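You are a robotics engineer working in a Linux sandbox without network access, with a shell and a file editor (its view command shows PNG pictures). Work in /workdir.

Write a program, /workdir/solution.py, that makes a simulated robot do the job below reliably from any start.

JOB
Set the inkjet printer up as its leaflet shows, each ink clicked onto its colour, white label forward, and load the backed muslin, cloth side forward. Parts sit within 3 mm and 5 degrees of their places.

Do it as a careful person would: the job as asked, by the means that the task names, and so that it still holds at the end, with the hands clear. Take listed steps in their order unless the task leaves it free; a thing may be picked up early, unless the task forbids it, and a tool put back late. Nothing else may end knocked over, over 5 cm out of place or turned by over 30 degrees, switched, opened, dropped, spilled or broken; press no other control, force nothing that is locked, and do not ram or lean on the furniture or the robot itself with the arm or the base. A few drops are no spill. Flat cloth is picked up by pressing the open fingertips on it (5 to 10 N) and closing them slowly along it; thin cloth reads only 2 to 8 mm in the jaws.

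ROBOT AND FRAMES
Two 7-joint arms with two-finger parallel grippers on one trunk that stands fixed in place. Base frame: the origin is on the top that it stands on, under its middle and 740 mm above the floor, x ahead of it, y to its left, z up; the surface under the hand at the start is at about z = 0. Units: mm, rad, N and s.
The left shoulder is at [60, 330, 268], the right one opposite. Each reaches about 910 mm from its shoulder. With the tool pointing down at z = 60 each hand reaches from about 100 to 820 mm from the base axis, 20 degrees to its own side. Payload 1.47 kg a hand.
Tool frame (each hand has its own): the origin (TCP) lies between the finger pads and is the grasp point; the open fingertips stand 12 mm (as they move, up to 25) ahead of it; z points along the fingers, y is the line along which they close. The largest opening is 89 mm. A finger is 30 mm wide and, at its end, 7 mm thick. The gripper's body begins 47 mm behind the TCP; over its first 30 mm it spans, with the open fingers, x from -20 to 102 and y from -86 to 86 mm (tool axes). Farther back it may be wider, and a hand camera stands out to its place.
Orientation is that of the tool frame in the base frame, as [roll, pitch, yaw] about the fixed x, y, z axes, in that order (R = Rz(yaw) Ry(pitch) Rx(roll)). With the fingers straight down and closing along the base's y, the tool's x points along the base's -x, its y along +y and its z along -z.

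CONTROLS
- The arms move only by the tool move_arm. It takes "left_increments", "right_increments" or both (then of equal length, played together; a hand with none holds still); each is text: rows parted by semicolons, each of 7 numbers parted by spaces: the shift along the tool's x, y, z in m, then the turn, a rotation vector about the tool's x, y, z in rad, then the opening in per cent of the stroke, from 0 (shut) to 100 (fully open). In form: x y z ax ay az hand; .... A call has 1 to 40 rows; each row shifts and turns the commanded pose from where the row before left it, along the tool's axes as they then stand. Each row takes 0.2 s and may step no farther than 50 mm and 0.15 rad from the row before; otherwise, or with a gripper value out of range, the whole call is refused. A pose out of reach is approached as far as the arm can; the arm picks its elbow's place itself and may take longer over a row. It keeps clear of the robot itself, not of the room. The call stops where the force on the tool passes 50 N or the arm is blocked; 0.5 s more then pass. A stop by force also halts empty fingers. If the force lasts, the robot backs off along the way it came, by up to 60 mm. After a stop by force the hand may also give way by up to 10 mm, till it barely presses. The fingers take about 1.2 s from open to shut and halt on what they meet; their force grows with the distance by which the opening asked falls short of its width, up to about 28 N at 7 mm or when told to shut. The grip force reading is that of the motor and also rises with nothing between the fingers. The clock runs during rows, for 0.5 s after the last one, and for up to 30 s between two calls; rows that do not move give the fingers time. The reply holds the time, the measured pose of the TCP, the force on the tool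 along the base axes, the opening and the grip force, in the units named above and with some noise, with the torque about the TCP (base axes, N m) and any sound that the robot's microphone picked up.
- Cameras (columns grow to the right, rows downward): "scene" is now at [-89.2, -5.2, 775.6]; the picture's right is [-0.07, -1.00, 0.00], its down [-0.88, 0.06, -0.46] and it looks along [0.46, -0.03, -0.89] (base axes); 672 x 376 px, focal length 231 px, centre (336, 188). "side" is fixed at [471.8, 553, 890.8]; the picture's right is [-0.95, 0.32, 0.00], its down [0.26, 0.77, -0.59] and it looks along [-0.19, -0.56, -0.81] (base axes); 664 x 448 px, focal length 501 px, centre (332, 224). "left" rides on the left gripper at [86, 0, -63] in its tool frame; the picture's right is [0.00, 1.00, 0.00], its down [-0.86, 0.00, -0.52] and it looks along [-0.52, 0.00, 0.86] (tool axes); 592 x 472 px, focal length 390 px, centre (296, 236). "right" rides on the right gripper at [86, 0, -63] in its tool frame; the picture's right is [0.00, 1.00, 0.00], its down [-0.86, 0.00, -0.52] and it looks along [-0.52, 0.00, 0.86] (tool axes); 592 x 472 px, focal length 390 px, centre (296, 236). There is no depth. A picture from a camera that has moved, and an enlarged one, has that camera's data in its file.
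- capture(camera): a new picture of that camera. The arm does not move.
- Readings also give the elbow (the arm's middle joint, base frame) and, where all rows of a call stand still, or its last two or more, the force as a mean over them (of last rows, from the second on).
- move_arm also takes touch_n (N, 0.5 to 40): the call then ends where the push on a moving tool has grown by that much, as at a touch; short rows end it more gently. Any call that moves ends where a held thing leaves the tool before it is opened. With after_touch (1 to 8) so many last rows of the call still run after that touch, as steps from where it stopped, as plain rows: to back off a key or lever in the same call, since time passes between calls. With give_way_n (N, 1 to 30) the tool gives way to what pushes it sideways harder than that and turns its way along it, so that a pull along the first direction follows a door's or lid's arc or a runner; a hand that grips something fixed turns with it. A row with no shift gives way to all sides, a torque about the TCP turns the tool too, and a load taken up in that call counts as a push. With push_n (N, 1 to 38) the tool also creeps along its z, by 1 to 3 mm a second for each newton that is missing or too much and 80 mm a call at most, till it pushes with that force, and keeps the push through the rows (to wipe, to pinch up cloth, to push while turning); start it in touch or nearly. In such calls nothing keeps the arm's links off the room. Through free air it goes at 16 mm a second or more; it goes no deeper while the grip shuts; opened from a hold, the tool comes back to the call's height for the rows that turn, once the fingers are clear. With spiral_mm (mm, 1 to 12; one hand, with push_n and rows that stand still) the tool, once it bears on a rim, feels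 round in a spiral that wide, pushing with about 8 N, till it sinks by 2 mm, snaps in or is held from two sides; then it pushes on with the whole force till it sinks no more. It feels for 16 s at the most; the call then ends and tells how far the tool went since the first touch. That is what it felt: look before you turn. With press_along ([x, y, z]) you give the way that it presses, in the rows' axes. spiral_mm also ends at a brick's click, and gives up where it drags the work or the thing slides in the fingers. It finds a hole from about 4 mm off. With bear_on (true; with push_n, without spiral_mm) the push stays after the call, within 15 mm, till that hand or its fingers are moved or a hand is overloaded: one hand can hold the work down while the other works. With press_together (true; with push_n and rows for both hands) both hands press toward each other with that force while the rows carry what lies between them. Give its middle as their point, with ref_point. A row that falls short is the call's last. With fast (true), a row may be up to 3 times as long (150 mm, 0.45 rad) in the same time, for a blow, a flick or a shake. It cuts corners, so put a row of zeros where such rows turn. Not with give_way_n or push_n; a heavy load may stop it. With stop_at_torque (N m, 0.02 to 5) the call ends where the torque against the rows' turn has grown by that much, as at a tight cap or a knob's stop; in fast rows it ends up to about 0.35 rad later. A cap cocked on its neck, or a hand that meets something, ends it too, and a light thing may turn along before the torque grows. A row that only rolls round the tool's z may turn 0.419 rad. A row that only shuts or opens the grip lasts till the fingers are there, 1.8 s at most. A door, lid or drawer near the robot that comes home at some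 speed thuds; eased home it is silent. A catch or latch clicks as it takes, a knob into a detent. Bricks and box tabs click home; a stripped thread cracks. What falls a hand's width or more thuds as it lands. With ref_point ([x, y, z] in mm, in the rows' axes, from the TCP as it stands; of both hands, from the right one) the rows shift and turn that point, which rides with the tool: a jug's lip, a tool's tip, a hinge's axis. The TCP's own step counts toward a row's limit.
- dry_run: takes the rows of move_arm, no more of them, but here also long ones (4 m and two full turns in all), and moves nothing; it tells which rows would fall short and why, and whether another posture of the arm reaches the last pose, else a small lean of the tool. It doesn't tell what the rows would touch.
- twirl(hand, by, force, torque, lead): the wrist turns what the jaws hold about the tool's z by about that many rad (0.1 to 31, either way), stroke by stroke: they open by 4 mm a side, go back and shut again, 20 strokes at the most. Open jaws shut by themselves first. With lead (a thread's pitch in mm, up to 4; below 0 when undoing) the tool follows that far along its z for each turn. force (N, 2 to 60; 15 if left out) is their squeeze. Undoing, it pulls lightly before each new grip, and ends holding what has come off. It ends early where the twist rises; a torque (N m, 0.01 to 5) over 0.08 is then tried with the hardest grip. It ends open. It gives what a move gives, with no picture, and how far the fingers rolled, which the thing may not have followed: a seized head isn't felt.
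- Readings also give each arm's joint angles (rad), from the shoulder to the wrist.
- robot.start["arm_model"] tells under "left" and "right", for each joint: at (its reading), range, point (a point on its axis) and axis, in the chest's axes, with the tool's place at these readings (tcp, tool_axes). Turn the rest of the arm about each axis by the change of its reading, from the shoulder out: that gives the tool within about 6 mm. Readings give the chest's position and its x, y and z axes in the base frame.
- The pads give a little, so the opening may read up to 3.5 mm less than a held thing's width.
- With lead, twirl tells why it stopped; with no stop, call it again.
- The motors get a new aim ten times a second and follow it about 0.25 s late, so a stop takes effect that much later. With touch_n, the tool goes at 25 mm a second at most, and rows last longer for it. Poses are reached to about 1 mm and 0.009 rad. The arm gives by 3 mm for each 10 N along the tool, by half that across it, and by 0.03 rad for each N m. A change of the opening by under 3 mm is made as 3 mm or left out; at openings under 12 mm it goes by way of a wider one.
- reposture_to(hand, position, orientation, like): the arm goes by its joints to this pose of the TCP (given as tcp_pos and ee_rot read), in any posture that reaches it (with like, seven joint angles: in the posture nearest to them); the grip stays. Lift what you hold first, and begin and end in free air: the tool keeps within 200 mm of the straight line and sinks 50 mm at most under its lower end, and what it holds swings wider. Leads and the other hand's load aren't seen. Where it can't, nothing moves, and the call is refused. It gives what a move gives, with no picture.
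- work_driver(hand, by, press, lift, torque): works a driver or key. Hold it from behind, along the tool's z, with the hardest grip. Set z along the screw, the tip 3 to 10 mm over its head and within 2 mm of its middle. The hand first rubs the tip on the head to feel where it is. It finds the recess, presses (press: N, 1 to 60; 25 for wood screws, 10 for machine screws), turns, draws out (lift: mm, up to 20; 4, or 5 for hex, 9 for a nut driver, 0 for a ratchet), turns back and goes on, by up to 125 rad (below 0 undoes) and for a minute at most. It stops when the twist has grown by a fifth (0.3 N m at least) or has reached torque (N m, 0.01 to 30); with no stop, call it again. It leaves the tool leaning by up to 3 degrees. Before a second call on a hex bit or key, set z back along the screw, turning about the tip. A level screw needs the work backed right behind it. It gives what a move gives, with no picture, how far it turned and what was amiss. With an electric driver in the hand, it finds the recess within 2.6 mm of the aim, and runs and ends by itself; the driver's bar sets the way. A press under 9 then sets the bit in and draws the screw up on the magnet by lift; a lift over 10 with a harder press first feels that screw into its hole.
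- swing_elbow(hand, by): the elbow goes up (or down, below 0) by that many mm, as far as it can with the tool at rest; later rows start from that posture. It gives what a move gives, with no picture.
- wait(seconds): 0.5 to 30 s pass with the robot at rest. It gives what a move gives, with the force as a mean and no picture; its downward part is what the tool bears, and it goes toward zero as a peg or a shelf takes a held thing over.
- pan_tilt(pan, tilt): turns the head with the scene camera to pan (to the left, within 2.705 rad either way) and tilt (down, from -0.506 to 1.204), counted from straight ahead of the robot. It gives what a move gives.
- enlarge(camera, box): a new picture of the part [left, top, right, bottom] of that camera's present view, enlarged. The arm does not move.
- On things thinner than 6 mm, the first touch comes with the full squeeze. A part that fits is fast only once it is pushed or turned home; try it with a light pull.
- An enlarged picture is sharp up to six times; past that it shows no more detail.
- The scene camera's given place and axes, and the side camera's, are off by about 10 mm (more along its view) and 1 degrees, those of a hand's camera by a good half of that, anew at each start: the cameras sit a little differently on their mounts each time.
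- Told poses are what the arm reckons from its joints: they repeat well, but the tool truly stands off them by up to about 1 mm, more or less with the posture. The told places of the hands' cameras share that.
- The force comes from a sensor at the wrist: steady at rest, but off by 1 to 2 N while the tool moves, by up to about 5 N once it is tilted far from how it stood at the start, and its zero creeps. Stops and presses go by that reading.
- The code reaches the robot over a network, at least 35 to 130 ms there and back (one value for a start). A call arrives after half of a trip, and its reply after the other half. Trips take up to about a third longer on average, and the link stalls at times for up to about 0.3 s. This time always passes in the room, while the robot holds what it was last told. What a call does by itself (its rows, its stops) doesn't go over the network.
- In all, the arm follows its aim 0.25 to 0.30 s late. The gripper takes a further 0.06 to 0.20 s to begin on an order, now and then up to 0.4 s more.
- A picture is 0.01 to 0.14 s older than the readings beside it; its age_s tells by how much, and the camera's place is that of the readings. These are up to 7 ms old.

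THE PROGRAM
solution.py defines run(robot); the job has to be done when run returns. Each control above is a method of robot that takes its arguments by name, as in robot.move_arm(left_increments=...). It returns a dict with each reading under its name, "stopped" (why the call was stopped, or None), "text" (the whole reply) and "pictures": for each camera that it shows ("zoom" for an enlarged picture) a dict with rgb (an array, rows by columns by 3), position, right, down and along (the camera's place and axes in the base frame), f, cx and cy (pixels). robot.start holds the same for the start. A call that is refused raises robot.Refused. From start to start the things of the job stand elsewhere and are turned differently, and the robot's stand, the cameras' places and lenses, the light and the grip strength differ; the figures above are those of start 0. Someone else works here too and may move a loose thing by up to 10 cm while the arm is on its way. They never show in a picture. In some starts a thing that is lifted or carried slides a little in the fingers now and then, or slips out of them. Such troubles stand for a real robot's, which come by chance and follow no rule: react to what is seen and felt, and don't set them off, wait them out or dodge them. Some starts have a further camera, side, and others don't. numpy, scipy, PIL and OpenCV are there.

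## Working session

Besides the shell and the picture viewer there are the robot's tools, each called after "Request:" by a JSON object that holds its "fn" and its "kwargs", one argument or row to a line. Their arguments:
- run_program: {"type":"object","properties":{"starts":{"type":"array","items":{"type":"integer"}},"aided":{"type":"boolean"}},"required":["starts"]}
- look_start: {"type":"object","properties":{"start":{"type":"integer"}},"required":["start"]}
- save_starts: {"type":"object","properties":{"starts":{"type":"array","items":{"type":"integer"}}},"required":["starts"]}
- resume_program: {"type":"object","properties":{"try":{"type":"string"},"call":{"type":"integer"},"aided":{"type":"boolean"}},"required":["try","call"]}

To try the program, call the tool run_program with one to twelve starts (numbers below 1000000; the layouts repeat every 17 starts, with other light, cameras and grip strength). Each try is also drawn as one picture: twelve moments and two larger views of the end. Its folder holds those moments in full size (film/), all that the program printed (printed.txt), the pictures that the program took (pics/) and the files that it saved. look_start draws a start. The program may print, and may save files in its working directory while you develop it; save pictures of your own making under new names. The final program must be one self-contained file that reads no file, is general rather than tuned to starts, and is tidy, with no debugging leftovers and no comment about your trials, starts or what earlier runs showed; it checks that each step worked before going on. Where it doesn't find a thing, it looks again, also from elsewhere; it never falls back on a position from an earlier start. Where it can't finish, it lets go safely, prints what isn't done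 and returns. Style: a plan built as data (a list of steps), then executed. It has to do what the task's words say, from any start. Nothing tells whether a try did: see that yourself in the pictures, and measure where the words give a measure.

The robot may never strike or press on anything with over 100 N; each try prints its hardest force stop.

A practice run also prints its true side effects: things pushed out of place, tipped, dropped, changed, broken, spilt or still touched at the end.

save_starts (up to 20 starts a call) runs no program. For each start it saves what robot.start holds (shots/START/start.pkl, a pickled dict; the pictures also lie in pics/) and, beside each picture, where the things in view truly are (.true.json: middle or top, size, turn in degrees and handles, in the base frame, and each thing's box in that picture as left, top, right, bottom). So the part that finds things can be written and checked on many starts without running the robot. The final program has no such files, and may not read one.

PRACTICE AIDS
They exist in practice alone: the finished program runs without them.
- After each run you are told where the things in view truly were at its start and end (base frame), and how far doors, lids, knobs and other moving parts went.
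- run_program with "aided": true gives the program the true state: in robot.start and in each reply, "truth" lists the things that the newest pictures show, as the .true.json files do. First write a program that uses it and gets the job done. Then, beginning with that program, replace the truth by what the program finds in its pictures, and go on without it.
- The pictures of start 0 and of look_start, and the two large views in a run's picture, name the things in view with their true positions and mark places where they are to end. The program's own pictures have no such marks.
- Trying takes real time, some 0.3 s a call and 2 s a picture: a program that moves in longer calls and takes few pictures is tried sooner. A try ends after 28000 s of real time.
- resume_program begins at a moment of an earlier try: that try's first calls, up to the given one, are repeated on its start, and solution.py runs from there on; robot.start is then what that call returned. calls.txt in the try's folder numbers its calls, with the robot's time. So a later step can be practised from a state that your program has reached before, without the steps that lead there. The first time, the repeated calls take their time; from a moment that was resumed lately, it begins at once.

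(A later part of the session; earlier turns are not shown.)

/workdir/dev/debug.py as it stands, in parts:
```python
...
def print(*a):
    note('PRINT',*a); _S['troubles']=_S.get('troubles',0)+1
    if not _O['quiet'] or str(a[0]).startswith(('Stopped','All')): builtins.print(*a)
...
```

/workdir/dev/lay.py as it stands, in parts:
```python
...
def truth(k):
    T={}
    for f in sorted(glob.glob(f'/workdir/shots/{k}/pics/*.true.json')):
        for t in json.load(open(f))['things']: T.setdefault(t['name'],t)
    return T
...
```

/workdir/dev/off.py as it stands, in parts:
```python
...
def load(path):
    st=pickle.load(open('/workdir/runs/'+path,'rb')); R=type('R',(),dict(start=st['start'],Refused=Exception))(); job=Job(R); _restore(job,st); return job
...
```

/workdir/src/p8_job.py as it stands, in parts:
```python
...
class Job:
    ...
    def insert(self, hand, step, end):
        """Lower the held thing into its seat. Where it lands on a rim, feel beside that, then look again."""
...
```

```bash
cd /workdir && cat src/p8_job.py
```

```text
# ---------------------------------------------------------------- the plan

INKS = {'black': (0.2, 0.2, 0.21), 'grey': (0.58, 0.6, 0.64), 'blue': (0.2, 0.66, 0.95),
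        'pink': (0.88, 0.3, 0.62), 'yellow': (1.02, 0.9, 0.15), 'red': (0.82, 0.27, 0.19)}


@dataclass(eq=False)
class Step:
    """One thing to put in its seat. Steps with the same number in the leaflet may come in any order."""
    number: int
    name: str
    shape: Shape
    seat: tuple
    depth: float
    host: Shape = PRINTER
    ends: tuple = EITHER_END[:1]
    drop: float = 0.3
    play: tuple = (1.0, 1.0)
    slack: float = 4.0
    second_eye: bool = False
    ink: str = None
    lean: np.ndarray = None
    tolerance: tuple = (2.8, 4.5)


PLAN = [
    Step(2, 'feed roller', ROLLER, (0, 22, 66), depth=14),
    Step(3, 'waste pad', PAD, (72, -36, 56), depth=20, ends=EITHER_END),
    Step(4, 'print head', HEAD, (-35, -36, 48), depth=12),
    *[Step(5, f'{ink} ink', CARTRIDGE, (x, 0, 14), depth=17, host=HEAD, drop=11, play=(1, 1.5), slack=1.5, ink=ink)
      for ink, x in zip(INKS, SLOTS)],
    Step(6, 'cover', COVER, (0, -17, 100.5), depth=4, ends=EITHER_END, play=(0.5, 0.5), slack=1.2, second_eye=True),
    Step(7, 'sheet support', SUPPORT, (0, 84, 121), depth=27, ends=EITHER_END, play=(2, 2), second_eye=True),
    Step(8, 'muslin sheet', SHEET, (0, 64, 124), depth=45, drop=1.0, play=(2, 1.5), second_eye=True,
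         lean=shift(0, 1.3, -74) @ turn('x', -0.6) @ shift(z=74), tolerance=(4.5, 2.25)),
]


# ---------------------------------------------------------------- the job

class Blocked(Trouble):
    """No grip fits a thing where it lies."""


@dataclass
class Move:
    hand: Hand
    grip: Grip
    goal: np.ndarray
    cost: float

    @classmethod
    def cheapest(cls, hand, grips, goals, costs):
        """A list of the best move in a table of costs by goal and grip; empty if none can be made."""
        goal, grip = np.unravel_index(costs.argmin(), costs.shape)
        return [cls(hand, grips[grip], goals[goal], costs.min())] if np.isfinite(costs.min()) else []


def mismatch(tint, ink):
    """How unlike an ink's colour a tint is, allowing for some glare."""
    if tint is None:
        return 0.6
    return min(np.linalg.norm(np.log((tint + 0.1) / ((np.array(INKS[ink]) + glare) / (1 + glare) + 0.1))) + glare / 2
               for glare in (0, 0.1, 0.2, 0.35))


class Job:
    def __init__(self, robot):
        self.scene = Scene([Thing('ink cartridge' if step.ink else step.name, step.shape) for step in PLAN])
        self.hands = {name: Hand(robot, name, self.scene) for name in HANDS}
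        self.hands['left'].other, self.hands['right'].other = self.hands['right'], self.hands['left']
        self.observer = Observer(self.scene, self.hands)
        self.undone, self.failed_tools, self.pressed = list(PLAN), [], set()

    @property
    def loose(self):
        return [thing for thing in self.scene.things if thing.seat is None]

    def host(self, step):
        return next(thing for thing in (self.scene.printer, *self.scene.things) if thing.shape is step.host)

    def seats(self, step):
        return [self.host(step).pose @ shift(*step.seat) @ end for end in step.ends]

    def _match(self, step):
        things = [thing for thing in self.loose if thing.shape is step.shape]
        if not step.ink:
            return things[0]
        inks = [other.ink for other in self.undone if other.ink]
        _, order = linear_sum_assignment([[mismatch(thing.tint, ink) for thing in things] for ink in inks])
        return things[order[inks.index(step.ink)]]

    def choose(self, step):
        """The thing for a step, after a close look at every loose thing whose place is in doubt."""
        for thing in self.loose:
            if not thing.inspected:
                with contextlib.suppress(Trouble):
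                    self.observer.locate(thing)
                thing.inspected = True
        if self._match(step).pose is None:
            self.observer.locate(self._match(step))
        thing = self._match(step)
        if thing.pose is None:
            raise Lost(f'the {step.name} was not found')
        return thing

    def _costs(self, hand, thing, poses, grips, margin=APPROACH):
        """The cost of each grip (columns) on the thing at each pose (rows)."""
        tools = (np.reshape(poses, (-1, 1, 4, 4)) @ np.array([grip.pose for grip in grips])).reshape(-1, 4, 4)
        obstacles = self.scene.solids([thing]) + hand.other.arm.column
        costs = hand.costs(tools, list(grips) * len(poses), margin, obstacles)
        for name, failed in self.failed_tools:
            costs += 4 * (np.abs(tools - failed) < [0.1, 0.1, 0.1, 5]).all((1, 2)) * (name == hand.name)
        return costs.reshape(len(poses), len(grips))

    def _rests(self, hand, thing, sides):
        """The poses in which a thing may be stood on free spots, with each of the sides up."""
        return [shift(*place) @ shift(z=thing.shape.height(side)) @ turn('z', yaw) @ side
                for place in self.scene.free_places(thing, hand.arm.foot) for side in sides for yaw in range(0, 360, 30)]

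    def plan_seating(self, thing, step):
        """The best move of a thing straight into its seat; None if there is none."""
        goals, grips, moves = [shift(z=step.drop) @ seat for seat in self.seats(step)], thing.shape.seating_grips, []
        releases = {hand: self._costs(hand, thing, goals, grips, RELEASE) for hand in self.hands.values()}
        if np.isinf(list(releases.values())).all():
            for other in self.loose:
                other.inspected = False
            raise Trouble(f'no hand has room at the seat of the {step.name}')
        for hand, costs in releases.items():
            moves += Move.cheapest(hand, grips, goals, self._costs(hand, thing, [thing.pose], grips) + costs)
        return min(moves, key=lambda move: move.cost, default=None)

    def plan_regrasp(self, thing):
        """The first of the cheapest chain of moves between free spots that leaves a thing ready to be seated."""
        shape, grips = thing.shape, thing.shape.grips
        for hand in self.observer.hands_for(thing.pose[:3, 3]):
            picks = self._costs(hand, thing, [thing.pose], grips)
            for sides in (shape.sides[:1], shape.sides) if np.isfinite(picks).any() else ():
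                rests = [rest for rest in self._rests(hand, thing, sides) if max(apart(rest, thing.pose)) > 20]
                if not rests:
                    break
                costs = self._costs(hand, thing, rests, grips) + 1
                ahead = costs[:, :len(shape.seating_grips)].min(1, keepdims=True)
                for _ in range(2):
                    ahead = np.minimum(ahead, (costs + (costs + ahead).min(0)).min(1, keepdims=True))
                for move in Move.cheapest(hand, grips, rests, picks + costs + ahead):
                    return move
        return None

    def plan_drag(self, thing):
        """A slide of a thing under the shut fingertips, to where a grip fits it; None if there is none."""
        top = shift(*thing.pose[:2, 3], carry(thing.pose, thing.shape.corners)[:, 2].max() + 3)
        grips = [Grip(inverse(thing.pose) @ top @ turn('z', yaw) @ turn('y', 180 + lean) @ shift(15 * np.sign(lean), 0, -tip_reach(0)), 0)
                 for yaw in range(0, 360, 15) for lean in (-45, -30, -15, 0, 15, 30)]
        obstacles = self.scene.solids([thing]) + sum((hand.arm.column for hand in self.hands.values()), NOTHING)
        raised, goals = shift(z=1.5) @ thing.pose, []
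        for angle, length in itertools.product(np.radians(range(0, 360, 30)), (30, 60)):
            path = [shift(*share * length * np.array([math.cos(angle), math.sin(angle)])) for share in (0, 0.2, 0.5, 1)]
            room = thing.shape.solid.at(np.array(path) @ raised).clearance(obstacles)
            if room.min() > min(room[0], 1) - 0.2 and room[-1] > 1:
                goals.append(path[-1] @ thing.pose)
        if not goals or thing.shape.height(thing.pose) > 12:
            return None
        ahead = np.min([self._costs(hand, thing, goals, thing.shape.grips) for hand in self.hands.values()], (0, 2))
        moves = [move for hand in self.hands.values() for move in Move.cheapest(
            hand, grips, goals, self._costs(hand, thing, [thing.pose], grips) + self._costs(hand, thing, goals, grips) + ahead[:, None])]
        return min(moves, key=lambda move: move.cost, default=None)

    def approach(self, thing, move):
        """Hover over a thing, see that it is still there, and come down to the grip, feeling for anything in the way."""
        hand, grip, shape = move.hand, move.grip, thing.outline
        hand.other.park()
        hand.open_to(grip.opening(APPROACH))
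        self.failed_tools.append((hand.name, thing.pose @ grip.pose))
        hand.hover(thing.pose @ grip.pose)
        pictures, bodies = [hand.snap()], self.scene.bodies([thing])
        pose = fit(shape, thing.pose, pictures, bodies, (1.5, 1.5, 0.1, 1e-3, 1e-3, 0.02), reaches=(3, 1.5, 1))
        score = agreement(shape, pose, pictures, bodies)
        note('hover', thing, pose, score, pictures[0], hand.name, hand.pose[:3, 2])
        thing.inspected = thing.clicked = False
        if score < 0.35 or apart(pose, thing.pose)[0] > 3.5:
            raise Trouble(f'the {thing.name} is no longer where it was')
        thing.pose, goal = pose, pose @ grip.pose
        hand.align(shift(z=HOVER) @ goal)
        if not hand.can_glide(goal):
            self.failed_tools += 5 * self.failed_tools[-1:]
            raise Trouble(f'the {hand.name} arm cannot come down to the {thing.name}')
        hand.feel_to(goal, step=3.0)
        if apart(hand.pose, goal)[0] > 2.5:
            hand.rise()
            for other in self.loose:
                other.inspected = False
            raise Trouble(f'the fingers met something on their way to the {thing.name}')

    def pick(self, thing, move):
        self.approach(thing, move)
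        taken = move.hand.take(thing, move.grip)
        if taken:
            self.failed_tools.pop()
        move.hand.rise()
        if not taken:
            raise Trouble(f'the fingers missed the {thing.name}')

    def drag(self, thing, move):
        """Bear lightly on a thing with the shut fingertips and slide it along."""
        hand = move.hand
        self.approach(thing, move)
        hand.open_to(0)
        if hand.feel_to(shift(z=-8) @ hand.pose, 4.0, 1.0):
            hand.feel_to(shift(*(move.goal - thing.pose)[:2, 3], -3.5) @ hand.pose, 25.0, 3.0)
            note('drag', hand.reading[hand.name + '_contact_force'])
            thing.pose = move.goal
        hand.rise()

    def check_hold(self, hand, pictures):
        """See how the thing lies in the fingers, where it may have slid and turned."""
        thing, bodies, fits = hand.held, self.scene.bodies([hand.held]), []
        shape = replace(thing.outline, spacing=thing.shape.spacing / 2, say=6)
        sideways = (0,) if thing.shape is CARTRIDGE and len(pictures) < 2 else (0, -3.5, 3.5, -7, 7)
        spread = (max(*sideways, 0.4) / 2, 1, 3, 0.002, 0.06, 0.002)
        for x, z, angle in itertools.product(sideways, (0, -3.5, 3.5, 7), (0, -8, 8)):
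            guess = hand.pose @ shift(x, 0, z + 15) @ turn('y', angle) @ shift(z=-15) @ hand.hold
            pose = fit(shape, guess, pictures, bodies, spread, hand.pose, (2.5, 1.5, 1))
            fits.append((agreement(shape, pose, pictures, bodies, 0.3) - 0.007 * sum(apart(pose, thing.pose)), pose))
        score, pose = max(fits, key=lambda pair: pair[0])
        note('hold', thing, pose, score, *pictures, untwist(inverse(hand.pose @ hand.hold) @ pose))
        if score > 0.25:
            thing.pose, hand.hold = pose, inverse(hand.pose) @ pose

    def check_seats(self, picture):
        """Bring the poses of the printer and of what sits in it into line with the camera that guides a part in."""
        printer = self.scene.printer
        for thing, spread in [(printer, 1.5)] + [(thing, 0.3) for thing in self.scene.things if thing.seat is not None]:
            if thing is not printer:
                thing.pose = printer.pose @ thing.seat
            if thing.shape in (PRINTER, HEAD):
                bodies = self.scene.bodies([thing])
                pose = fit(thing.shape, thing.pose, [picture], bodies, (spread, spread, 1e-3, 1e-5, 1e-5, spread / 200),
                           reaches=(2 * spread + 0.5, 1.5, 1))
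                score = agreement(thing.shape, pose, [picture], bodies)
                note('host', thing, pose, score, picture, untwist(inverse(thing.pose) @ pose))
                if score > SEEN:
                    thing.pose = pose

    def second_look(self, hand):
        """A picture of what a hand holds from the other hand, placed by where it shows the printer."""
        pose, printer = hand.held.pose, self.scene.printer
        broad = pose[:3, np.ptp(hand.held.shape.corners, axis=0).argmin()]
        outline, screens = carry(pose, hand.held.shape.corners), hand.boxes() + self.scene.bodies([hand.held])
        picture = hand.other.look(pose[:3, 3] - [0, 0, 30], 330, (40, 55, 70), lambda eye: 2 * abs(unit(eye - pose[:3, 3]) @ broad)
                                  - 4 * screens.hide(outline, eye).mean())
        hand.other.park()
        if not picture:
            return []
        bodies = self.scene.bodies([printer])
        shown = fit(PRINTER, printer.pose, [picture], bodies, (2, 2, 0.7, 0.002, 0.002, 0.006), reaches=(3.5, 2, 1.5, 1))
        score = agreement(PRINTER, shown, [picture], bodies)
        note('second', printer, shown, score, picture, untwist(inverse(printer.pose) @ shown))
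        if score > SEEN:
            picture.told = printer.pose @ inverse(shown) @ picture.told
        return [picture]

    def set_down(self, hand, goal, anyhow=False):
        """Stand the held thing on a free spot, or anyhow on whatever it meets there, and let go of it."""
        hand.hover(goal @ inverse(hand.hold))
        self.check_hold(hand, [hand.snap()])
        tool = goal @ inverse(hand.hold)
        hand.align(shift(z=HOVER) @ tool)
        if not hand.feel_to(shift(z=8) @ tool, step=4.0):
            hand.feel_to(shift(z=-1) @ tool, 4.0, 1.0)
        note('down', hand.held, hand.held.pose, hand.pose[2, 3] - tool[2, 3])
        if hand.pose[2, 3] - tool[2, 3] > 5 and not anyhow:
            hand.rise()
            raise Trouble('the spot was not free')
        hand.let_go()
        hand.rise()

    def insert(self, hand, step, end):
        """Lower the held thing into its seat. Where it lands on a rim, feel beside that, then look again."""
        def tool(offset=(0, 0), lean=np.eye(4)):
            beside = shift(*np.multiply(offset, step.play), step.drop)
            return self.host(step).pose @ shift(*step.seat) @ beside @ lean @ end @ inverse(hand.hold)

        def look(twice):
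            picture = hand.snap()
            self.check_seats(picture)
            self.check_hold(hand, [picture] + (self.second_look(hand) if twice else []))

        def probe(offset):
            hand.align(shift(z=clear) @ tool(offset))
            hand.feel_to(tool(offset), 4.0, 1.0)
            note('insert', offset, hand.pose[2, 3] - tool()[2, 3], untwist(inverse(self.seats(step)[0]) @ hand.held.pose), hand.reading[hand.name + '_contact_force'])
            return hand.pose[2, 3] - tool()[2, 3]

        clear = step.depth - step.drop + 4
        hand.hover(tool())
        for attempt in range(3):
            twice = step.second_eye or attempt > 0
            look(twice)
            hand.align(shift(z=HOVER) @ tool())
            if hand.feel_to(shift(z=clear + 3) @ tool(), step=4.0):
                hand.rise()
                raise Trouble(f'something is in the way of the {step.name}')
            if not twice:
                look(twice)
            untried, heights, best = list(itertools.product(range(-2, 3), repeat=2)), {}, (0, 0)
            while len(heights) < 5 + 4 * attempt and heights.get(best, math.inf) > step.slack:
                offset = min(untried, key=lambda offset: math.dist(offset, best) + 0.01 * abs(offset[1]))
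                untried.remove(offset)
                heights[offset] = probe(offset)
                best = offset if heights[offset] < heights[best] - 1 or heights[offset] <= step.slack else best
            if step.ink and heights[best] < 3.5:
                if best != offset:
                    probe(best)
                hand.feel_to(shift(z=-15) @ hand.pose, 32.0, 1.0)
                heights[best] = hand.pose[2, 3] - tool()[2, 3] + step.slack + 1
                note('wedge', hand.pose[2, 3] - tool()[2, 3], hand.reading[hand.name + '_contact_force'], hand.reading['stopped'])
            if heights[best] <= step.slack:
                if step.lean is not None:
                    hand.align(shift(z=3) @ tool(best, step.lean))
                    hand.feel_to(shift(z=-2.5) @ tool(best, step.lean), 3.0, 1.0)
                    note('lean', untwist(inverse(self.seats(step)[0]) @ hand.held.pose), hand.reading[hand.name + '_contact_force'], hand.reading['stopped'])
                hand.let_go()
                hand.rise()
                return
            hand.glide(shift(z=clear + 3) @ tool(best), 5.0)
            hand.glide(shift(z=HOVER) @ tool(), 15.0)
        raise Trouble(f'the {step.name} does not go into its seat')

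    def click(self, hand, thing, step):
        """Press a cartridge home with the shut fingertips, and feel how high it then stands."""
        seat = self.seats(step)[0]
        grips = pinch((0, 0, 20), 'x', 0)
        top = seat @ grips[self._costs(hand, thing, [shift(z=4) @ seat], grips).argmin()].pose
        if apart(hand.pose, top)[1] > 20 or apart(hand.pose, top)[0] > 100:
            hand.other.park()
            hand.hover(top)
        hand.open_to(0)
        hand.align(shift(z=22) @ top)
        for presses in range(3):
            hand.feel_to(shift(z=-4) @ top, 4.0, 1.0)
            height = hand.pose[2, 3] - top[2, 3]
            note('top', height, hand.reading[hand.name + '_contact_force'])
            if presses == 2 or not 2.2 < height < 14.5:
                break
            hand.feel_to(shift(z=-24) @ top, 40.0, 1.0, give_way_n=1)
            note('push', hand.pose[2, 3] - top[2, 3], hand.reading[hand.name + '_contact_force'])
            hand.glide(shift(z=16) @ top)
        hand.rise()
        thing.pose, thing.inspected, thing.clicked = shift(z=max(height, 0)) @ seat, False, abs(height) < 2.2

    def misplacement(self, thing, step):
        """How far a thing is from its seat: across, upward and in degrees."""
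        seat = min(self.seats(step), key=lambda seat: apart(seat, thing.pose)[1])
        offset = thing.pose[:3, 3] - seat[:3, 3]
        return np.linalg.norm(offset[:2]), offset[2], apart(seat, thing.pose)[1]

    def free(self, thing):
        """Slide a thing that no grip fits into the open, or else move its nearest loose neighbour away."""
        move = self.plan_drag(thing)
        if move:
            return self.drag(thing, move)
        others = [other for other in self.loose if other is not thing and other.pose is not None]
        for other in sorted(others, key=lambda other: thing.solid.clearance(other.solid, 80)):
            move = thing.solid.clearance(other.solid, 80) < 60 and self.plan_regrasp(other)
            if move:
                self.pick(other, move)
                return self.set_down(move.hand, move.goal)
        thing.inspected = False
        raise Trouble(f'no grip fits the {thing.name} where it lies')

    def advance(self, step):
        """Bring a step nearer its end by one move; tell whether its thing is seen to sit in its seat."""
        thing = self.choose(step)
        across, upward, degrees = self.misplacement(thing, step)
        note('advance', step.name, thing.tint, across, upward, degrees)
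        if across < step.tolerance[0] and degrees < step.tolerance[1] and thing.oriented:
            if thing.clicked or (upward < 2.8 and not step.ink):
                seat = min(self.seats(step), key=lambda seat: apart(seat, thing.pose)[1])
                thing.pose, thing.seat = seat, inverse(self.scene.printer.pose) @ seat
                return True
            if step.ink and upward < 15 and step not in self.pressed:
                self.pressed.add(step)
                self.click(self.observer.hands_for(thing.pose[:3, 3])[0], thing, step)
                return False
        self.pressed.discard(step)
        space = Boxes(step.shape.solid.frames @ shift(z=20), step.shape.solid.halves + [0, 0, 20]).at(self.seats(step)[0])
        intruders = [other for other in self.loose if other is not thing and other.pose is not None and other.solid.clearance(space) < 1]
        thing = intruders[0] if intruders else thing
        move = thing.oriented and not intruders and self.plan_seating(thing, step)
        if move:
            thing.former = [thing.pose, move.goal]
            self.pick(thing, move)
            self.failed_tools.append((move.hand.name, move.goal @ move.grip.pose))
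            end = step.ends[np.argmin([apart(seat, move.goal)[1] for seat in self.seats(step)])]
            self.insert(move.hand, step, end)
            self.failed_tools.pop()
            if step.ink:
                self.click(move.hand, thing, step)
            return False
        move = self.plan_regrasp(thing)
        if not move:
            raise Blocked(thing)
        thing.former = [thing.pose, move.goal]
        self.pick(thing, move)
        self.set_down(move.hand, move.goal)
        return False

    def put_away(self):
        """Set down whatever a hand still holds, where it came from or else on a free spot."""
        for hand in (hand for hand in self.hands.values() if hand.held):
            thing, grip = hand.held, Grip(inverse(hand.hold), hand.grip.width)
            goals = self._rests(hand, thing, [levelled(thing.pose) * [1, 1, 1, 0] + np.diag([0, 0, 0, 1])])
            goals = [goals[k] for k in np.argsort(self._costs(hand, thing, goals, [grip], RELEASE)[:, 0])[:2]]
            for attempt, goal in enumerate([hand.source, *goals, hand.source]):
                if hand.held:
                    with contextlib.suppress(Trouble):
                        self.set_down(hand, goal, anyhow=attempt > 1)

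    def work_through(self, steps):
        """Do steps of one number: first those whose things stand upright, last those whose things lie wedged."""
        moves, blocked = dict.fromkeys(steps, 0), 0
        with contextlib.suppress(Trouble):
            steps = sorted(steps, key=lambda step: self.choose(step).pose[2, 2] < 0.9)
        while steps:
            step = steps[0]
            moves[step] += 1
            if moves[step] > 14:
                raise Trouble(f'the {step.name} could not be put in its seat')
            try:
                try:
                    if self.advance(step):
                        self.undone.remove(steps.pop(0))
                    blocked = 0
                except Blocked as block:
                    blocked += 1
                    if blocked < len(steps):
                        steps.append(steps.pop(0))
                    else:
                        self.free(*block.args)
            except Trouble as trouble:
                print(f'{step.name}: {trouble}')
                moves[step] += 5 * isinstance(trouble, Lost)
                self.withdraw()
                if any(hand.held for hand in self.hands.values()):
                    raise

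    def withdraw(self):
        """Empty both hands and take them out of the way."""
        self.put_away()
        for hand in 2 * list(self.hands.values()):
            with contextlib.suppress(Trouble):
                hand.park()


def run(robot):
    job = Job(robot)
    try:
        job.observer.explore()
        for _, steps in itertools.groupby(PLAN, key=lambda step: step.number):
            job.work_through(list(steps))
    except Trouble as trouble:
        print(f'Stopped: {trouble}')
    job.withdraw()
    print('Not done: ' + ', '.join(step.name for step in job.undone) if job.undone else 'All steps are done.')
```

```bash
cd /workdir && cat dev/debug.py dev/stub.py dev/build.py dev/off.py dev/ed.py dev/sum.sh dev/t_plan.py dev/plan.sh; ls runs | tail -15
```

```text
# development wrapper: logs notes, saves overlays and snapshots; executed after the sources
import pickle,os,time,builtins,traceback
np.set_printoptions(suppress=True,precision=2,linewidth=200)
_moves=open('moves.txt','w',buffering=1); _log=open('log.txt','w',buffering=1); _S=dict(calls=0,t=0,truth={},n=0,job=None,snap=0)
def _fmt(a):
    if isinstance(a,Thing): return a.name
    if isinstance(a,(float,np.floating)): return f'{a:.2f}'
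    if isinstance(a,np.ndarray) and a.shape==(4,4):
        return f"({a[0,3]:.1f},{a[1,3]:.1f},{a[2,3]:.1f}|{math.degrees(math.atan2(a[1,0],a[0,0])):.0f}/{math.degrees(math.acos(np.clip(a[2,2],-1,1))):.0f})"
    if isinstance(a,np.ndarray) and a.shape==(6,): return '[%.1f %.1f %.1f|%.1f %.1f %.1f]'%(*a[:3],*np.degrees(a[3:]))
    return ' '.join(str(a).split())
def note(*a):
    out=[]
    for x in a:
        if isinstance(x,Picture):
            _S['n']+=1; im=(255*(x.rgb[...,::-1]/255.)**.7).astype(np.uint8).copy(); th,P=a[1],a[2]
            for u in x.project(carry(P,visible_edges(th.outline,P,x,_S['job'].scene.bodies([th]))[0])): cv2.circle(im,tuple(int(round(v*16)) for v in u),16,(0,255,0),-1,cv2.LINE_AA,4)
            cv2.imwrite(f"o{_S['n']:03d}.jpg",im); out.append(f"o{_S['n']}")
        else: out.append(_fmt(x))
    if len(a)>2 and isinstance(a[1],Thing) and _S['truth']:
        c=min(_S['truth'].values(),key=lambda t:np.linalg.norm(a[2][:3,3]-t['centre'])); out.append(f"~{c['name'][:6]}{_fmt(a[2][:3,3]-c['centre'])}")
    _log.write(f"{_S['calls']} {_S['t']:.0f}s "+' '.join(out)+'\n')
_O=dict(cpu=700,troubles=8,only=range(9),quiet=True); _O.update(eval(open('/workdir/dev/opts.txt').read()))
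def print(*a):
    note('PRINT',*a); _S['troubles']=_S.get('troubles',0)+1
    if not _O['quiet'] or str(a[0]).startswith(('Stopped','All')): builtins.print(*a)
class _Proxy:
    def __init__(s,r): s._r=r; s.start=r.start; s.Refused=r.Refused
    def __getattr__(s,n):
        f=getattr(s._r,n)
        def g(**k):
            _S['calls']+=1
            try: o=f(**k)
            except s.Refused as e: _S['calls']-=1; note('REFUSED',n,str(e)[:200]); raise
            _S['t']=o.get('time_s',_S['t'])
            h=k.get('hand') or next((x for x in HANDS if x+'_increments' in k),None)
            if h and h+'_tcp_pos' in o:
                rows=np.array([[float(v) for v in q.split()] for q in k[h+'_increments'].split(';')]) if h+'_increments' in k else None
                what=f"{len(rows)}r {(rows[:,:3].sum(0)*1000).round(1)} {rows[:,3:6].sum(0).round(2)} g{rows[-1,6]:.0f}" if rows is not None else np.round(k.get('position',0),1)
                _moves.write(' '.join(f"{_S['calls']} {n[:4]} {h[0]} {what} {[(a,b) for a,b in k.items() if a.endswith('_n')] or ''} -> {o[h+'_tcp_pos']} {o[h+'_ee_rot']} F{o[h+'_contact_force']} gap{o[h+'_finger_gap']} q{np.round(o[h+'_joint angles'],2)} {str(o.get('stopped') or '')[:60]}".split())+'\n')
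            for t in o.get('truth') or []: _S['truth'][t['name']]=t
            if o.get('stopped') and 'touch_n' not in k or o.get('heard'): note('EVENT',n,o.get('stopped'),o.get('heard'))
            return o
        return g
_run=run; _Job=Job
class Job(_Job):
    def __init__(s,robot): _Job.__init__(s,robot); _S['job']=s
    def advance(s,step):
        st=dict(things=[dict(t.__dict__,shape=None) for t in s.scene.things],printer=s.scene.printer.pose,trays=[t.pose for t in s.scene.trays],
                keep=(s.scene.keep_out.frames,s.scene.keep_out.halves),fit=(s.scene.fittings.frames,s.scene.fittings.halves),undone=[p.name for p in s.undone],
                cams={n:(h.camera.seat,h.camera.offset,h.opening) for n,h in s.hands.items()},start=_S['start'])
        pickle.dump(st,open(f"state{_S['calls']}.pkl",'wb')); note('STATE',step.name)
        if time.process_time()>_O['cpu'] or _S.get('troubles',0)>_O['troubles']: raise KeyboardInterrupt('dev limit')
        return _Job.advance(s,step)
    def work_through(s,steps):
        if steps[0].number in _O['only']: _Job.work_through(s,steps)
def _restore(job,st):
    for t,d in zip(job.scene.things,st['things']): 
        t.__dict__.update(d,shape=t.shape)
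        if d.get('seated') and t.seat is None:
            p=min((p for p in PLAN if p.shape is t.shape),key=lambda p:apart(st['printer']@shift(*(p.seat if not p.ink else np.add(p.seat,(-35,-36,48)))),t.pose)[0])
            t.seat=min((shift(*(p.seat if not p.ink else np.add(p.seat,(-35,-36,48))))@e for e in p.ends),key=lambda s:apart(st['printer']@s,t.pose)[1])
    sc=job.scene; sc.printer.pose=st['printer']; sc.trays=[Thing('tray',TRAY,p) for p in st['trays']]; sc.keep_out=Boxes(*st['keep']); sc.fittings=Boxes(*st['fit'])
    job.undone=[p for p in PLAN if p.name in st['undone']]
    for n,h in job.hands.items(): h.camera.seat,h.camera.offset,h.opening=st['cams'][n]
def run(robot):
    r=_Proxy(robot); t0=time.process_time()
    try:
        if 'arm_model' in robot.start and robot.start['time_s']<1:
            _S['start']={k:v for k,v in robot.start.items() if k!='pictures'}; _S['start']['pictures']={h:dict(robot.start['pictures'][h],rgb=np.zeros((472,592,3),np.uint8)[:,:,:0]) for h in HANDS}
            _run(r)
        else:
            K=os.getcwd().split('start')[-1].split('_')[0]; path=[p for p in open('/workdir/dev/resume.txt').read().split() if f'start{K}' in p][-1]
            st=pickle.load(open(path,'rb')); _S['start']=st['start']; _S['calls']=int(path.split('state')[-1][:-4]); r.start=st['start']; job=Job(r); _restore(job,st)
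            for h in job.hands.values(): h.reading=robot.start
            if os.path.exists('/workdir/dev/hook.py'): exec(compile(open("/workdir/dev/hook.py").read(),"hook","exec"),dict(globals(),job=job,robot=r))
            try:
                for _,steps in itertools.groupby(list(job.undone),key=lambda step:step.number): job.work_through(list(steps))
            except Trouble as e: print('Stopped:',e)
            job.withdraw(); print('undone',[p.name for p in job.undone])
    except KeyboardInterrupt: note('DEV LIMIT'); builtins.print('dev limit')
    except Exception: note('CRASH'); _log.write(traceback.format_exc()); builtins.print('CRASH',traceback.format_exc()[-300:])
    note('END cpu',time.process_time()-t0)
import glob
for f in sorted(glob.glob('/workdir/src/p*.py'))+['/workdir/dev/debug.py']: exec(compile(open(f).read(),f,'exec'))
import glob,re,sys
text=''.join(open(f).read() for f in sorted(glob.glob('/workdir/src/p*.py')))
text=''.join(l for l in text.splitlines(True) if not l.strip().startswith('note('))
compile(text,'solution.py','exec')
open(sys.argv[1] if len(sys.argv)>1 else '/workdir/solution.py','w').write(text)
print(len(text.splitlines()),'lines; longest',max(map(len,text.splitlines())))
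# offline job from a state pickle
exec(open('/workdir/dev/lib.py').read())
def note(*a): pass
src=open('/workdir/dev/debug.py').read(); exec(src[src.index('def _restore'):src.index('def run(robot)')])
def load(path):
    st=pickle.load(open('/workdir/runs/'+path,'rb')); R=type('R',(),dict(start=st['start'],Refused=Exception))(); job=Job(R); _restore(job,st); return job
def near(job,x,y): return min((t for t in job.scene.things if t.pose is not None),key=lambda t:np.hypot(t.pose[0,3]-x,t.pose[1,3]-y))
import json
from PIL import Image
def pic(job,run,name,hand=None):
    b=f'/workdir/runs/{run}/pics/{name}'; d=json.load(open(b+'.json')); d['rgb']=np.array(Image.open(b+'.png').convert('RGB'))
    hand=hand or name.split('_')[1]; p=Picture(d,job.hands[hand].camera,NOTHING); p.raw=d['rgb']; return p
def picname(run,call):
    calls=[int(l.split()[0]) for l in open(f'/workdir/runs/{run}/calls.txt') if 'capture' in l or 'enlarge' in l]
    names=sorted((n[:-4] for n in os.listdir(f'/workdir/runs/{run}/pics') if n.endswith('.png') and not n.startswith('000')),key=lambda n:int(n.split('_')[0]))
    return names[calls.index(call)]
def sub(f,a,b,n=1):
    import glob; f=glob.glob(f'/workdir/src/p{f}_*')[0] if isinstance(f,int) else f
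    s=open(f).read(); assert s.count(a)>=1,(f,a); open(f,'w').write(s.replace(a,b) if n==0 else s.replace(a,b,n))
def between(f,a,b,new):
    import glob; f=glob.glob(f'/workdir/src/p{f}_*')[0] if isinstance(f,int) else f
    s=open(f).read(); i=s.index(a); j=s.index(b,i) if b else len(s); open(f,'w').write(s[:i]+new+s[j:])
# usage: sum.sh dir pattern-start n
grep -v " view \|marks\|inspected\|STATE\| host \| second " $1/log.txt | sed -n "/$2/,\$p" | sed 's/ink cartridge/ink/; s/  */ /g; s/EVENT move_arm//; s/the commanded pose is now the measured one//; s/ [0-9]*s / /; s/\[\([^]]*\)\] \[[-0-9., ]*\]$/[\1]/' | cut -c1-${4:-120} | head -$3
exec(open('/workdir/dev/off.py').read())
sys.path.insert(0,'/workdir/dev'); from lay import truth
def build(k,var=0):
    start=pickle.load(open(f'/workdir/shots/{k}/start.pkl','rb')); job=Job(type('R',(),dict(start=start,Refused=Exception))()); T=truth(k); sc=job.scene
    P=lambda n:shift(*T[n]['centre'])@turn('z',T[n].get('yaw',0))
    sc.printer.pose=upright(P('inkjet printer'),0)
    names=['feed roller','waste ink pad','print head']+[i+' ink cartridge' for i in INKS]+['printer cover','sheet support','backed muslin sheet']
    for t,n in zip(sc.things,names):
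        t.true=n
        if n not in T: continue
        t.pose=P(n); t.oriented=t.inspected=True
        if T[n].get('tilt',0)>45: t.pose=t.pose@turn('z',90*(var%4))@turn('y',90)
    def tray(n,sh):
        c=[upright(P(n),0)@e@shift(0,-sh.on_tray[1],0) for e in EITHER_END]; return Thing('tray',TRAY,min(c,key=lambda p:p[0,3]))
    sc.trays=[tray('feed roller',ROLLER),tray('sheet support' if 'sheet support' in T else 'backed muslin sheet',SUPPORT if 'sheet support' in T else SHEET)]
    x,y=sc.trays[0].pose[:2,3]
    sc.keep_out=Boxes.spanning((150, 900, -1300, y - 430, 0, 900), (-500, 900, -1300, y - 390, 0, 250),(-500, 900, -1300, y - 520, 0, 900))+Boxes.spanning((0, 200, -280, 280, 0, 320)).at(shift(x + 135, y) @ turn('y', 30))
    sc.map_holders()
    if 'green t-shirt' in T: s=dict(dict(size=(150,150,0)),**T['green t-shirt']); sc.fittings+=Boxes.spanning((-s['size'][0]/2,s['size'][0]/2,-s['size'][1]/2,s['size'][1]/2,-s['centre'][2],s['centre'][2])).at(P('green t-shirt'))
    return job
if __name__=='__main__':
  for k in map(int,sys.argv[1:]):
    job=build(k,k); out=f'{k}: '; t0=time.time(); todo=[(t,s) for t,s in zip(job.scene.things,PLAN) if t.pose is not None]; fails=0
    while todo and fails<8:
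        t,s=todo.pop(0); o=''
        for n in range(5):
            m=job.plan_seating(t,s)
            if m: o+=f'{m.hand.name[0].upper()}{m.cost:.0f}'; break
            m=job.plan_regrasp(t)
            if not m: m=job.plan_drag(t); o+='drag'
            if not m: o+='X'; break
            o+=f'{m.hand.name[0]}{m.cost:.0f}>'; t.pose=m.goal
        out+=f'{s.name[:4]}:{o} '
        if o.endswith('X') and s.ink and fails<7: fails+=1; todo.insert(sum(bool(q[1].ink) for q in todo),(t,s)); fails+=2*(not todo[0][1].ink or todo[0][0] is t)
        else: t.pose=job.seats(s)[0]; t.seat=np.eye(4)
    print(out,f'{time.time()-t0:.0f}s',flush=True)
export OMP_NUM_THREADS=1 OPENBLAS_NUM_THREADS=1; cd /workdir; (python3 dev/t_plan.py 0 1 2 3 4 5 6 7 8 > /tmp/a.txt 2>&1 &  python3 dev/t_plan.py 9 10 11 12 13 14 15 16 > /tmp/b.txt 2>&1; wait); cat /tmp/a.txt /tmp/b.txt
024_start21
024_start22
024_start24
025_start18
026_start18
027_start20
027_start23
027_start27
027_start28
027_start29
027_start30
027_start31
027_start32
027_start33
028_start32
```

```bash
cd /workdir && cat dev/lib.py; for k in 28 23; do echo == $k; tail -5 runs/027_start$k/log.txt | cut -c1-200; tail -4 runs/027_start$k/moves.txt | cut -c1-220; done; ls shots
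```

```text
import pickle,glob,time,sys,os
for f in sorted(glob.glob('/workdir/src/p*.py')): exec(compile(open(f).read(),f,'exec'))
np.set_printoptions(suppress=True,precision=2,linewidth=200)
def rpose(r,h):
    P=shift(*r[h+'_tcp_pos']); P[:3,:3]=Rotation.from_euler('xyz',r[h+'_ee_rot']).as_matrix(); return P
def dataset(k):
    D=pickle.load(open(sorted(glob.glob(f'/workdir/runs/*_start{k}/data.pkl'))[-1],'rb')); s=D['start']
    cams={h:Camera(inverse(rpose(s,h))@camera_frame(s['pictures'][h])) for h in HANDS}; arms={h:Arm(s,h) for h in HANDS}; out=[]
    for d in D['pics']:
        h=d['hand']; r=d['reading']; g=r[h+'_finger_gap']
        p=Picture(d,cams[h],finger_boxes(g).grown(1.5).at(rpose(r,h))+arms['left'].column+arms['right'].column); p.tag=d['tag']; p.hand=h; p.raw=d['rgb']; out.append(p)
    return out,cams,D['truth']
def tpose(t): return shift(*t['centre'])@turn('z',t['yaw'])
def yaw(P): return math.degrees(math.atan2(P[1,0],P[0,0]))
def overlay(p,items,solids=NOTHING,crop=None,scale=1.0,gamma=.7):
    im=(255*(np.asarray(p.raw if hasattr(p,'raw') else p.rgb)[...,::-1]/255.)**gamma).astype(np.uint8); o=np.zeros(2)
    if crop is not None:
        c,w=crop; c=p.project(np.array([c],float))[0]; w=w*p.focal/np.linalg.norm(p.eye-crop[0]); scale=scale/(2*w); o=c-w
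        im=cv2.warpAffine(im,np.array([[scale,0,-o[0]*scale],[0,scale,-o[1]*scale]]),(int(round(2*w*scale)),)*2,flags=cv2.INTER_CUBIC)
    else: im=cv2.warpAffine(im,np.array([[scale,0,0],[0,scale,0.]]),tuple((p.size*scale).astype(int)),flags=cv2.INTER_CUBIC)
    for sh,P in items:
        pts=visible_edges(sh,P,p,solids)[0]
        for u in (p.project(carry(P,pts))-o)*scale: cv2.circle(im,tuple(int(round(v*16)) for v in u),14,(0,255,0),-1,cv2.LINE_AA,4)
    return im
def show(ims,cols,name='/workdir/view/m.png'):
    h=max(i.shape[0] for i in ims);w=max(i.shape[1] for i in ims); M=np.zeros((h*((len(ims)+cols-1)//cols),w*cols,3),np.uint8)
    for k,i in enumerate(ims): M[k//cols*h:,k%cols*w:][:i.shape[0],:i.shape[1]]=i
    cv2.imwrite(name,M)
SETS=[17,18,19,20,21,22,23,24,25,26]
== 28
2 5s PRINT Stopped: the right hand has no clear way
4 7s PRINT Not done: feed roller, waste pad, print head, black ink, grey ink, blue ink, pink ink, yellow ink, red ink, cover, sheet support, muslin sheet
4 7s END cpu 0.39
1 repo l [259.1 445.2 400. ] -> [258.9, 445.6, 399.6] [3.138, 0.003, 0.527] F[-0.2, -0.1, 0.3] gap88.8 q[-0.5 -0.78 -0.02 2.18 -0.01 1.74 0.01]
3 repo l [222.5 492.8 400. ] -> [222.0, 492.9, 399.6] [3.136, 0.003, 0.786] F[-0.2, -0.1, 0.3] gap88.8 q[-0.76 -0.78 -0.02 2.19 -0.01 1.74 0.01]
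== 23
77 132s camera right [0.4 -4.8 6.7|-0.1 -0.3 -0.1]
77 132s camera printer (257.6,-179.3,0.0|-85/0) [0.6 -4.8 6.7|-0.1 -0.4 -0.1] o1 o2 o3 o4 ~inkjet[ 0.59 -0.3 -48. ]
77 132s PRINT Stopped: the right hand has no clear way
77 132s PRINT Not done: feed roller, waste pad, print head, black ink, grey ink, blue ink, pink ink, yellow ink, red ink, cover, sheet support, muslin sheet
77 132s END cpu 73.34
70 repo r [ 96.1 -695.5 297.7] -> [95.9, -694.7, 297.6] [3.141, -0.192, -1.569] F[-0.2, -0.1, 0.2] gap88.9 q[-1.42 -0.54 -0.03 2.39 -0.04 1.1 0.13]
73 move r 8r [ 53.8 -0.3 -274. ] [-0. -0. -0.] g100 -> [96.7, -694.9, 577.9] [-3.14, -0.194, -1.571] F[-0.1, -0.2, 0.4] gap88.9 q[-1.4 -0.22 -0.04 1.26 -0.04 1.91 0.12]
74 move r 40r [-238.4 -27.2 116.1] [ 0.12 0.11 -0.39] g100 -> [92.3, -488.8, 409.3] [-3.119, -0.319, -1.175] F[-0.3, 0.1, 0.4] gap88.9 q[-1.32 -1.26 -0.06 2.4 0.02 1.7 -0.18]
75 move r 14r [-46.7 -14.8 95.2] [ 0.02 0.05 -0.12] g100 -> [102.0, -470.7, 304.7] [-3.136, -0.366, -1.049] F[-0.3, 0.2, 0.0] gap88.9 q[-1.69 -1.61 0.01 2.79 0.23 1.66 -0.58]
0
1
10
11
12
13
14
15
16
2
3
4
5
6
7
8
9
```

```bash
cd /workdir && cut -c1-200 runs/027_start23/log.txt | head -30; tail -12 runs/027_start23/moves.txt | cut -c1-220; python3 - <<'E'
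import pickle
for k in (6,11):
    s=pickle.load(open(f'/workdir/shots/{k}/start.pkl','rb')); print(k,s['right_tcp_pos'],s['right_ee_rot'],s['right_joint angles'],s['left_tcp_pos'])
for k in range(17):
    s=pickle.load(open(f'/workdir/shots/{k}/start.pkl','rb')); print(k,s['right_tcp_pos'],s['right_joint angles'][0],s['left_tcp_pos'],list(s['pictures']))
E
head -3 runs/027_start28/calls.txt | cut -c1-200
```

```text
73 118s REFUSED reposture_to it found no way there; nothing moved
73 118s refused swing [-1.4, -0.22, -0.04, 1.26, -0.04, 1.91, 0.12] [-1.58, -1.62, -0.01, 2.79, 0.18, 1.64, -0.5] [ 97.31 -695.04 577.53] [ 101.86 -470.86 304.38]
77 132s spotted (344.9,119.4,80.0|-91/1) 0.75
77 132s spotted (392.0,119.3,58.5|-92/0) 0.51
77 132s spotted (389.6,-480.2,22.1|-90/0) 0.66
77 132s spotted (300.1,-458.9,17.0|-180/0) 0.63
77 132s spotted (319.8,-550.0,28.0|90/0) 0.83
77 132s spotted (227.0,119.2,15.5|-90/0) 0.67
77 132s spotted (188.2,-501.2,13.0|92/90) 0.77
77 132s spotted (160.3,-433.4,26.0|-2/0) 0.75
77 132s spotted (188.9,-565.0,13.0|-76/90) 0.74
77 132s spotted (253.2,-410.2,26.0|90/0) 0.70
77 132s spotted (83.5,-615.7,7.0|-85/90) 0.69
77 132s spotted (238.0,-525.3,13.0|93/90) 0.69
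77 132s camera right [0.4 -4.8 6.7|-0.1 -0.3 -0.1]
77 132s camera printer (257.6,-179.3,0.0|-85/0) [0.6 -4.8 6.7|-0.1 -0.4 -0.1] o1 o2 o3 o4 ~inkjet[ 0.59 -0.3 -48. ]
77 132s PRINT Stopped: the right hand has no clear way
77 132s PRINT Not done: feed roller, waste pad, print head, black ink, grey ink, blue ink, pink ink, yellow ink, red ink, cover, sheet support, muslin sheet
77 132s END cpu 73.34
49 repo l [417.7 282.6 369.7] -> [417.0, 282.9, 369.6] [3.105, 0.028, 0.907] F[0.2, 0.0, -0.1] gap88.9 q[ 0.14 -0.4 -0.03 2.03 0.03 1.5 1.02]
50 repo l [222.6 492.5 400. ] -> [222.6, 492.5, 400.0] [3.14, 0.0, 0.786] F[0.3, 0.3, 0.1] gap88.9 q[-0.76 -0.79 -0.02 2.18 -0.01 1.74 0.01]
52 repo r [ 287.7 -207. 311.9] -> [288.1, -206.5, 311.3] [3.14, -0.193, -0.785] F[-0.2, -0.2, 0.3] gap88.9 q[ 0.62 -0.8 0.04 2.48 -0.17 1.44 1.45]
55 repo r [ 257.7 -178.6 315.4] -> [257.7, -178.2, 315.0] [3.14, -0.372, 0.785] F[-0.2, 0.1, 0.4] gap88.9 q[ 0.59 -1.18 0. 2.71 0.08 1.24 -0.2 ]
58 repo r [ 237.5 -144.2 311.9] -> [237.8, -144.5, 312.3] [3.138, -0.197, 2.096] F[-0.1, -0.1, 0.2] gap88.9 q[ 0.65 -0.82 -0.02 2.48 0.18 1.46 -1.48]
61 repo r [208.2 -93.4 293.5] -> [207.9, -93.2, 293.5] [3.14, 0.065, 2.098] F[-0.1, -0.1, 0.4] gap88.9 q[ 1.04 -0.67 0.01 2.43 -0.05 1.41 -1.04]
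64 repo r [ 291.4 -526.1 297.7] -> [291.3, -526.4, 297.6] [-3.136, -0.196, -0.787] F[-0.3, 0.2, 0.1] gap88.9 q[-0.67 -0.78 -0.02 2.54 -0.03 1.19 0.11]
67 repo r [ 258.2 -696.5 297.7] -> [258.2, -695.9, 298.1] [3.14, -0.192, -1.045] F[-0.4, 0.1, 0.1] gap88.9 q[-1.04 -0.36 -0.03 2.26 -0.01 1.06 -0.02]
70 repo r [ 96.1 -695.5 297.7] -> [95.9, -694.7, 297.6] [3.141, -0.192, -1.569] F[-0.2, -0.1, 0.2] gap88.9 q[-1.42 -0.54 -0.03 2.39 -0.04 1.1 0.13]
73 move r 8r [ 53.8 -0.3 -274. ] [-0. -0. -0.] g100 -> [96.7, -694.9, 577.9] [-3.14, -0.194, -1.571] F[-0.1, -0.2, 0.4] gap88.9 q[-1.4 -0.22 -0.04 1.26 -0.04 1.91 0.12]
74 move r 40r [-238.4 -27.2 116.1] [ 0.12 0.11 -0.39] g100 -> [92.3, -488.8, 409.3] [-3.119, -0.319, -1.175] F[-0.3, 0.1, 0.4] gap88.9 q[-1.32 -1.26 -0.06 2.4 0.02 1.7 -0.18]
75 move r 14r [-46.7 -14.8 95.2] [ 0.02 0.05 -0.12] g100 -> [102.0, -470.7, 304.7] [-3.136, -0.366, -1.049] F[-0.3, 0.2, 0.0] gap88.9 q[-1.69 -1.61 0.01 2.79 0.23 1.66 -0.58]
6 [68.4, -730.4, 374.2] [-3.142, 0.0, 3.141] [-1.536, -0.251, -0.012, 1.885, -0.003, 1.508, 1.593] [462.2, -22.8, 334.0]
11 [319.3, -226.9, 366.7] [-3.141, 0.0, 3.142] [1.07, -0.759, -0.421, 2.206, -0.286, 1.648, -2.407] [463.2, 8.4, 355.0]
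0 [122.9, -726.0, 328.9] -1.408 [391.1, -21.3, 360.3] ['scene', 'right', 'left', 'side']
1 [443.4, -132.1, 285.4] 0.922 [334.6, 204.0, 376.5] ['scene', 'right', 'left', 'side']
2 [422.8, -391.0, 357.2] -1.138 [462.7, 11.1, 361.6] ['scene', 'right', 'left', 'side']
3 [389.2, -38.2, 302.4] 0.658 [379.6, 265.5, 312.8] ['scene', 'right', 'left', 'side']
4 [349.6, -303.3, 351.0] 1.051 [463.0, 6.5, 307.1] ['scene', 'right', 'left', 'side']
5 [385.7, -255.4, 291.6] 1.276 [383.5, 79.2, 365.9] ['scene', 'right', 'left', 'side']
6 [68.4, -730.4, 374.2] -1.536 [462.2, -22.8, 334.0] ['scene', 'right', 'left', 'side']
7 [504.5, -39.0, 338.9] 0.141 [392.8, 244.8, 282.1] ['scene', 'right', 'left', 'side']
8 [371.1, -125.8, 312.2] 0.867 [411.2, 211.5, 303.2] ['scene', 'right', 'left', 'side']
9 [377.5, -104.7, 328.0] 0.939 [395.3, 240.6, 321.6] ['scene', 'right', 'left', 'side']
10 [322.3, -222.1, 383.2] 1.133 [385.5, 70.5, 357.7] ['scene', 'right', 'left', 'side']
11 [319.3, -226.9, 366.7] 1.07 [463.2, 8.4, 355.0] ['scene', 'right', 'left', 'side']
12 [366.1, -331.4, 331.4] 1.326 [537.7, 5.9, 276.6] ['scene', 'right', 'left', 'side']
13 [68.3, -730.8, 368.4] -1.384 [461.7, -32.9, 252.2] ['scene', 'right', 'left', 'side']
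14 [418.9, -484.4, 289.6] -1.248 [490.7, 15.0, 330.1] ['scene', 'right', 'left', 'side']
15 [68.8, -730.4, 374.4] -1.421 [462.8, -9.7, 340.2] ['scene', 'right', 'left', 'side']
16 [391.5, -381.0, 320.3] -0.929 [388.9, 44.5, 325.1] ['scene', 'right', 'left', 'side']
1 3.5 s reposture_to
2 4.6 s wait
3 5.9 s reposture_to
```

```bash
cd /workdir && ls runs/027_start28 runs/027_start28/pics; cat runs/027_start28/pics/000_right.json | head -c 400; echo; cat runs/027_start28/printed.txt | head; cat shots/11/pics/000_right.json | head -c 300
```

```text
runs/027_start28:
calls.txt
film
film.png
log.txt
moves.txt
pics
printed.txt
solution.py

runs/027_start28/pics:
000_left.json
000_left.png
000_right.json
000_right.png
000_scene.json
000_scene.png
000_side.json
000_side.png
{"position": [42.4, -614.5, 418.3], "right": [0.0009, 1.0, 0.0003], "down": [0.8558, -0.0009, 0.5174], "along": [0.5174, -0.0003, -0.8558], "f": 389.6, "cx": 296.0, "cy": 236.0, "age_s": 0.015}
Stopped: the right hand has no clear way
{"position": [232.4, -227.2, 429.4], "right": [0.0007, 1.0, -0.0005], "down": [0.8558, -0.0003, 0.5174], "along": [0.5174, -0.0008, -0.8558], "f": 389.6, "cx": 296.0, "cy": 236.0, "age_s": 0.022}
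```

Request:
{"fn": "save_starts", "kwargs": {
  "starts": [28,23]
}}

```text
shots/28: start.pkl, pics/000_scene.true.json, pics/000_right.true.json, pics/000_left.true.json, pics/000_side.true.json
shots/23: start.pkl, pics/000_scene.true.json, pics/000_right.true.json, pics/000_left.true.json, pics/000_side.true.json
```

```bash
cd /workdir; cat dev/lay.py; python3 - <<'E'
import sys,pickle; sys.path.insert(0,'dev')
from lay import truth
for k in (11,28,6,23):
    T=truth(k); s=pickle.load(open(f'shots/{k}/start.pkl','rb'))
    print(k,s['right_tcp_pos'],s['right_joint angles'],s['chest position'],s['arm_model']['right']['point'][0])
    print('   ',{n[:8]:[round(v) for v in t['centre'][:2]] for n,t in T.items()})
E
```

```text
import json,glob,sys
def truth(k):
    T={}
    for f in sorted(glob.glob(f'/workdir/shots/{k}/pics/*.true.json')):
        for t in json.load(open(f))['things']: T.setdefault(t['name'],t)
    return T
if __name__=='__main__':
  for k in range(17):
    T=truth(k); s=f'{k:2d} '
    for n,t in T.items():
        nm=n.replace(' ink cartridge','').replace('inkjet ','').replace('printer cover','cover').replace('backed muslin ','').replace('sheet support','supp').replace('waste ink ','').replace('print head','head').replace('feed ','').replace('green t-','')
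        c=t['centre']; s+=f"{nm}({c[0]:.0f},{c[1]:.0f},{c[2]:.0f}"+(f"|{t['yaw']:.0f}"+(f"/{t['tilt']}" if t['tilt']>3 else '') if 'yaw' in t else '')+') '
    print(s)
11 [319.3, -226.9, 366.7] [1.07, -0.759, -0.421, 2.206, -0.286, 1.648, -2.407] [-0.1, 0.0, 268.1] [60.0, -330.0, 0.0]
    {'inkjet p': [225, 28], 'feed rol': [390, -280], 'waste in': [255, -432], 'print he': [320, -240], 'printer ': [559, -251], 'sheet su': [390, 320], 'backed m': [342, 320], 'black in': [216, -203], 'grey ink': [239, -346], 'blue ink': [238, -257], 'yellow i': [196, -461], 'red ink ': [194, -333], 'ink tank': [285, -280]}
28 [128.3, -615.3, 356.0] [-1.201, -0.623, -0.091, 2.224, -0.052, 1.539, 1.869] [-0.1, 0.2, 268.0] [60.0, -330.0, 0.0]
    {'inkjet p': [225, 28], 'feed rol': [390, -280], 'waste in': [255, -432], 'print he': [320, -240], 'printer ': [227, 320], 'sheet su': [390, 320], 'backed m': [342, 320], 'black in': [216, -203], 'grey ink': [239, -346], 'blue ink': [238, -257], 'pink ink': [108, -456], 'yellow i': [195, -461], 'red ink ': [194, -333], 'green t-': [276, -562]}
6 [68.4, -730.4, 374.2] [-1.536, -0.251, -0.012, 1.885, -0.003, 1.508, 1.593] [-0.1, -0.0, 268.0] [60.0, -330.0, 0.0]
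    {'inkjet p': [257, -179], 'feed rol': [390, -480], 'waste in': [320, -550], 'print he': [300, -459], 'printer ': [285, 120], 'sheet su': [390, 120], 'backed m': [342, 120], 'black in': [253, -410], 'grey ink': [160, -433], 'blue ink': [238, -525], 'pink ink': [189, -565], 'yellow i': [188, -501], 'red ink ': [83, -616], 'green t-': [276, -762]}
23 [68.4, -730.3, 275.0] [-1.546, -0.258, -0.003, 2.173, -0.003, 1.227, 1.593] [-0.0, -0.1, 267.7] [60.0, -330.0, 0.0]
    {'inkjet p': [257, -179], 'feed rol': [390, -480], 'waste in': [320, -550], 'print he': [300, -459], 'printer ': [285, 120], 'sheet su': [390, 120], 'backed m': [342, 120], 'black in': [253, -410], 'grey ink': [160, -433], 'blue ink': [238, -525], 'pink ink': [189, -565], 'yellow i': [188, -501], 'red ink ': [83, -616], 'green t-': [276, -762], 'ink tank': [285, -480]}
```

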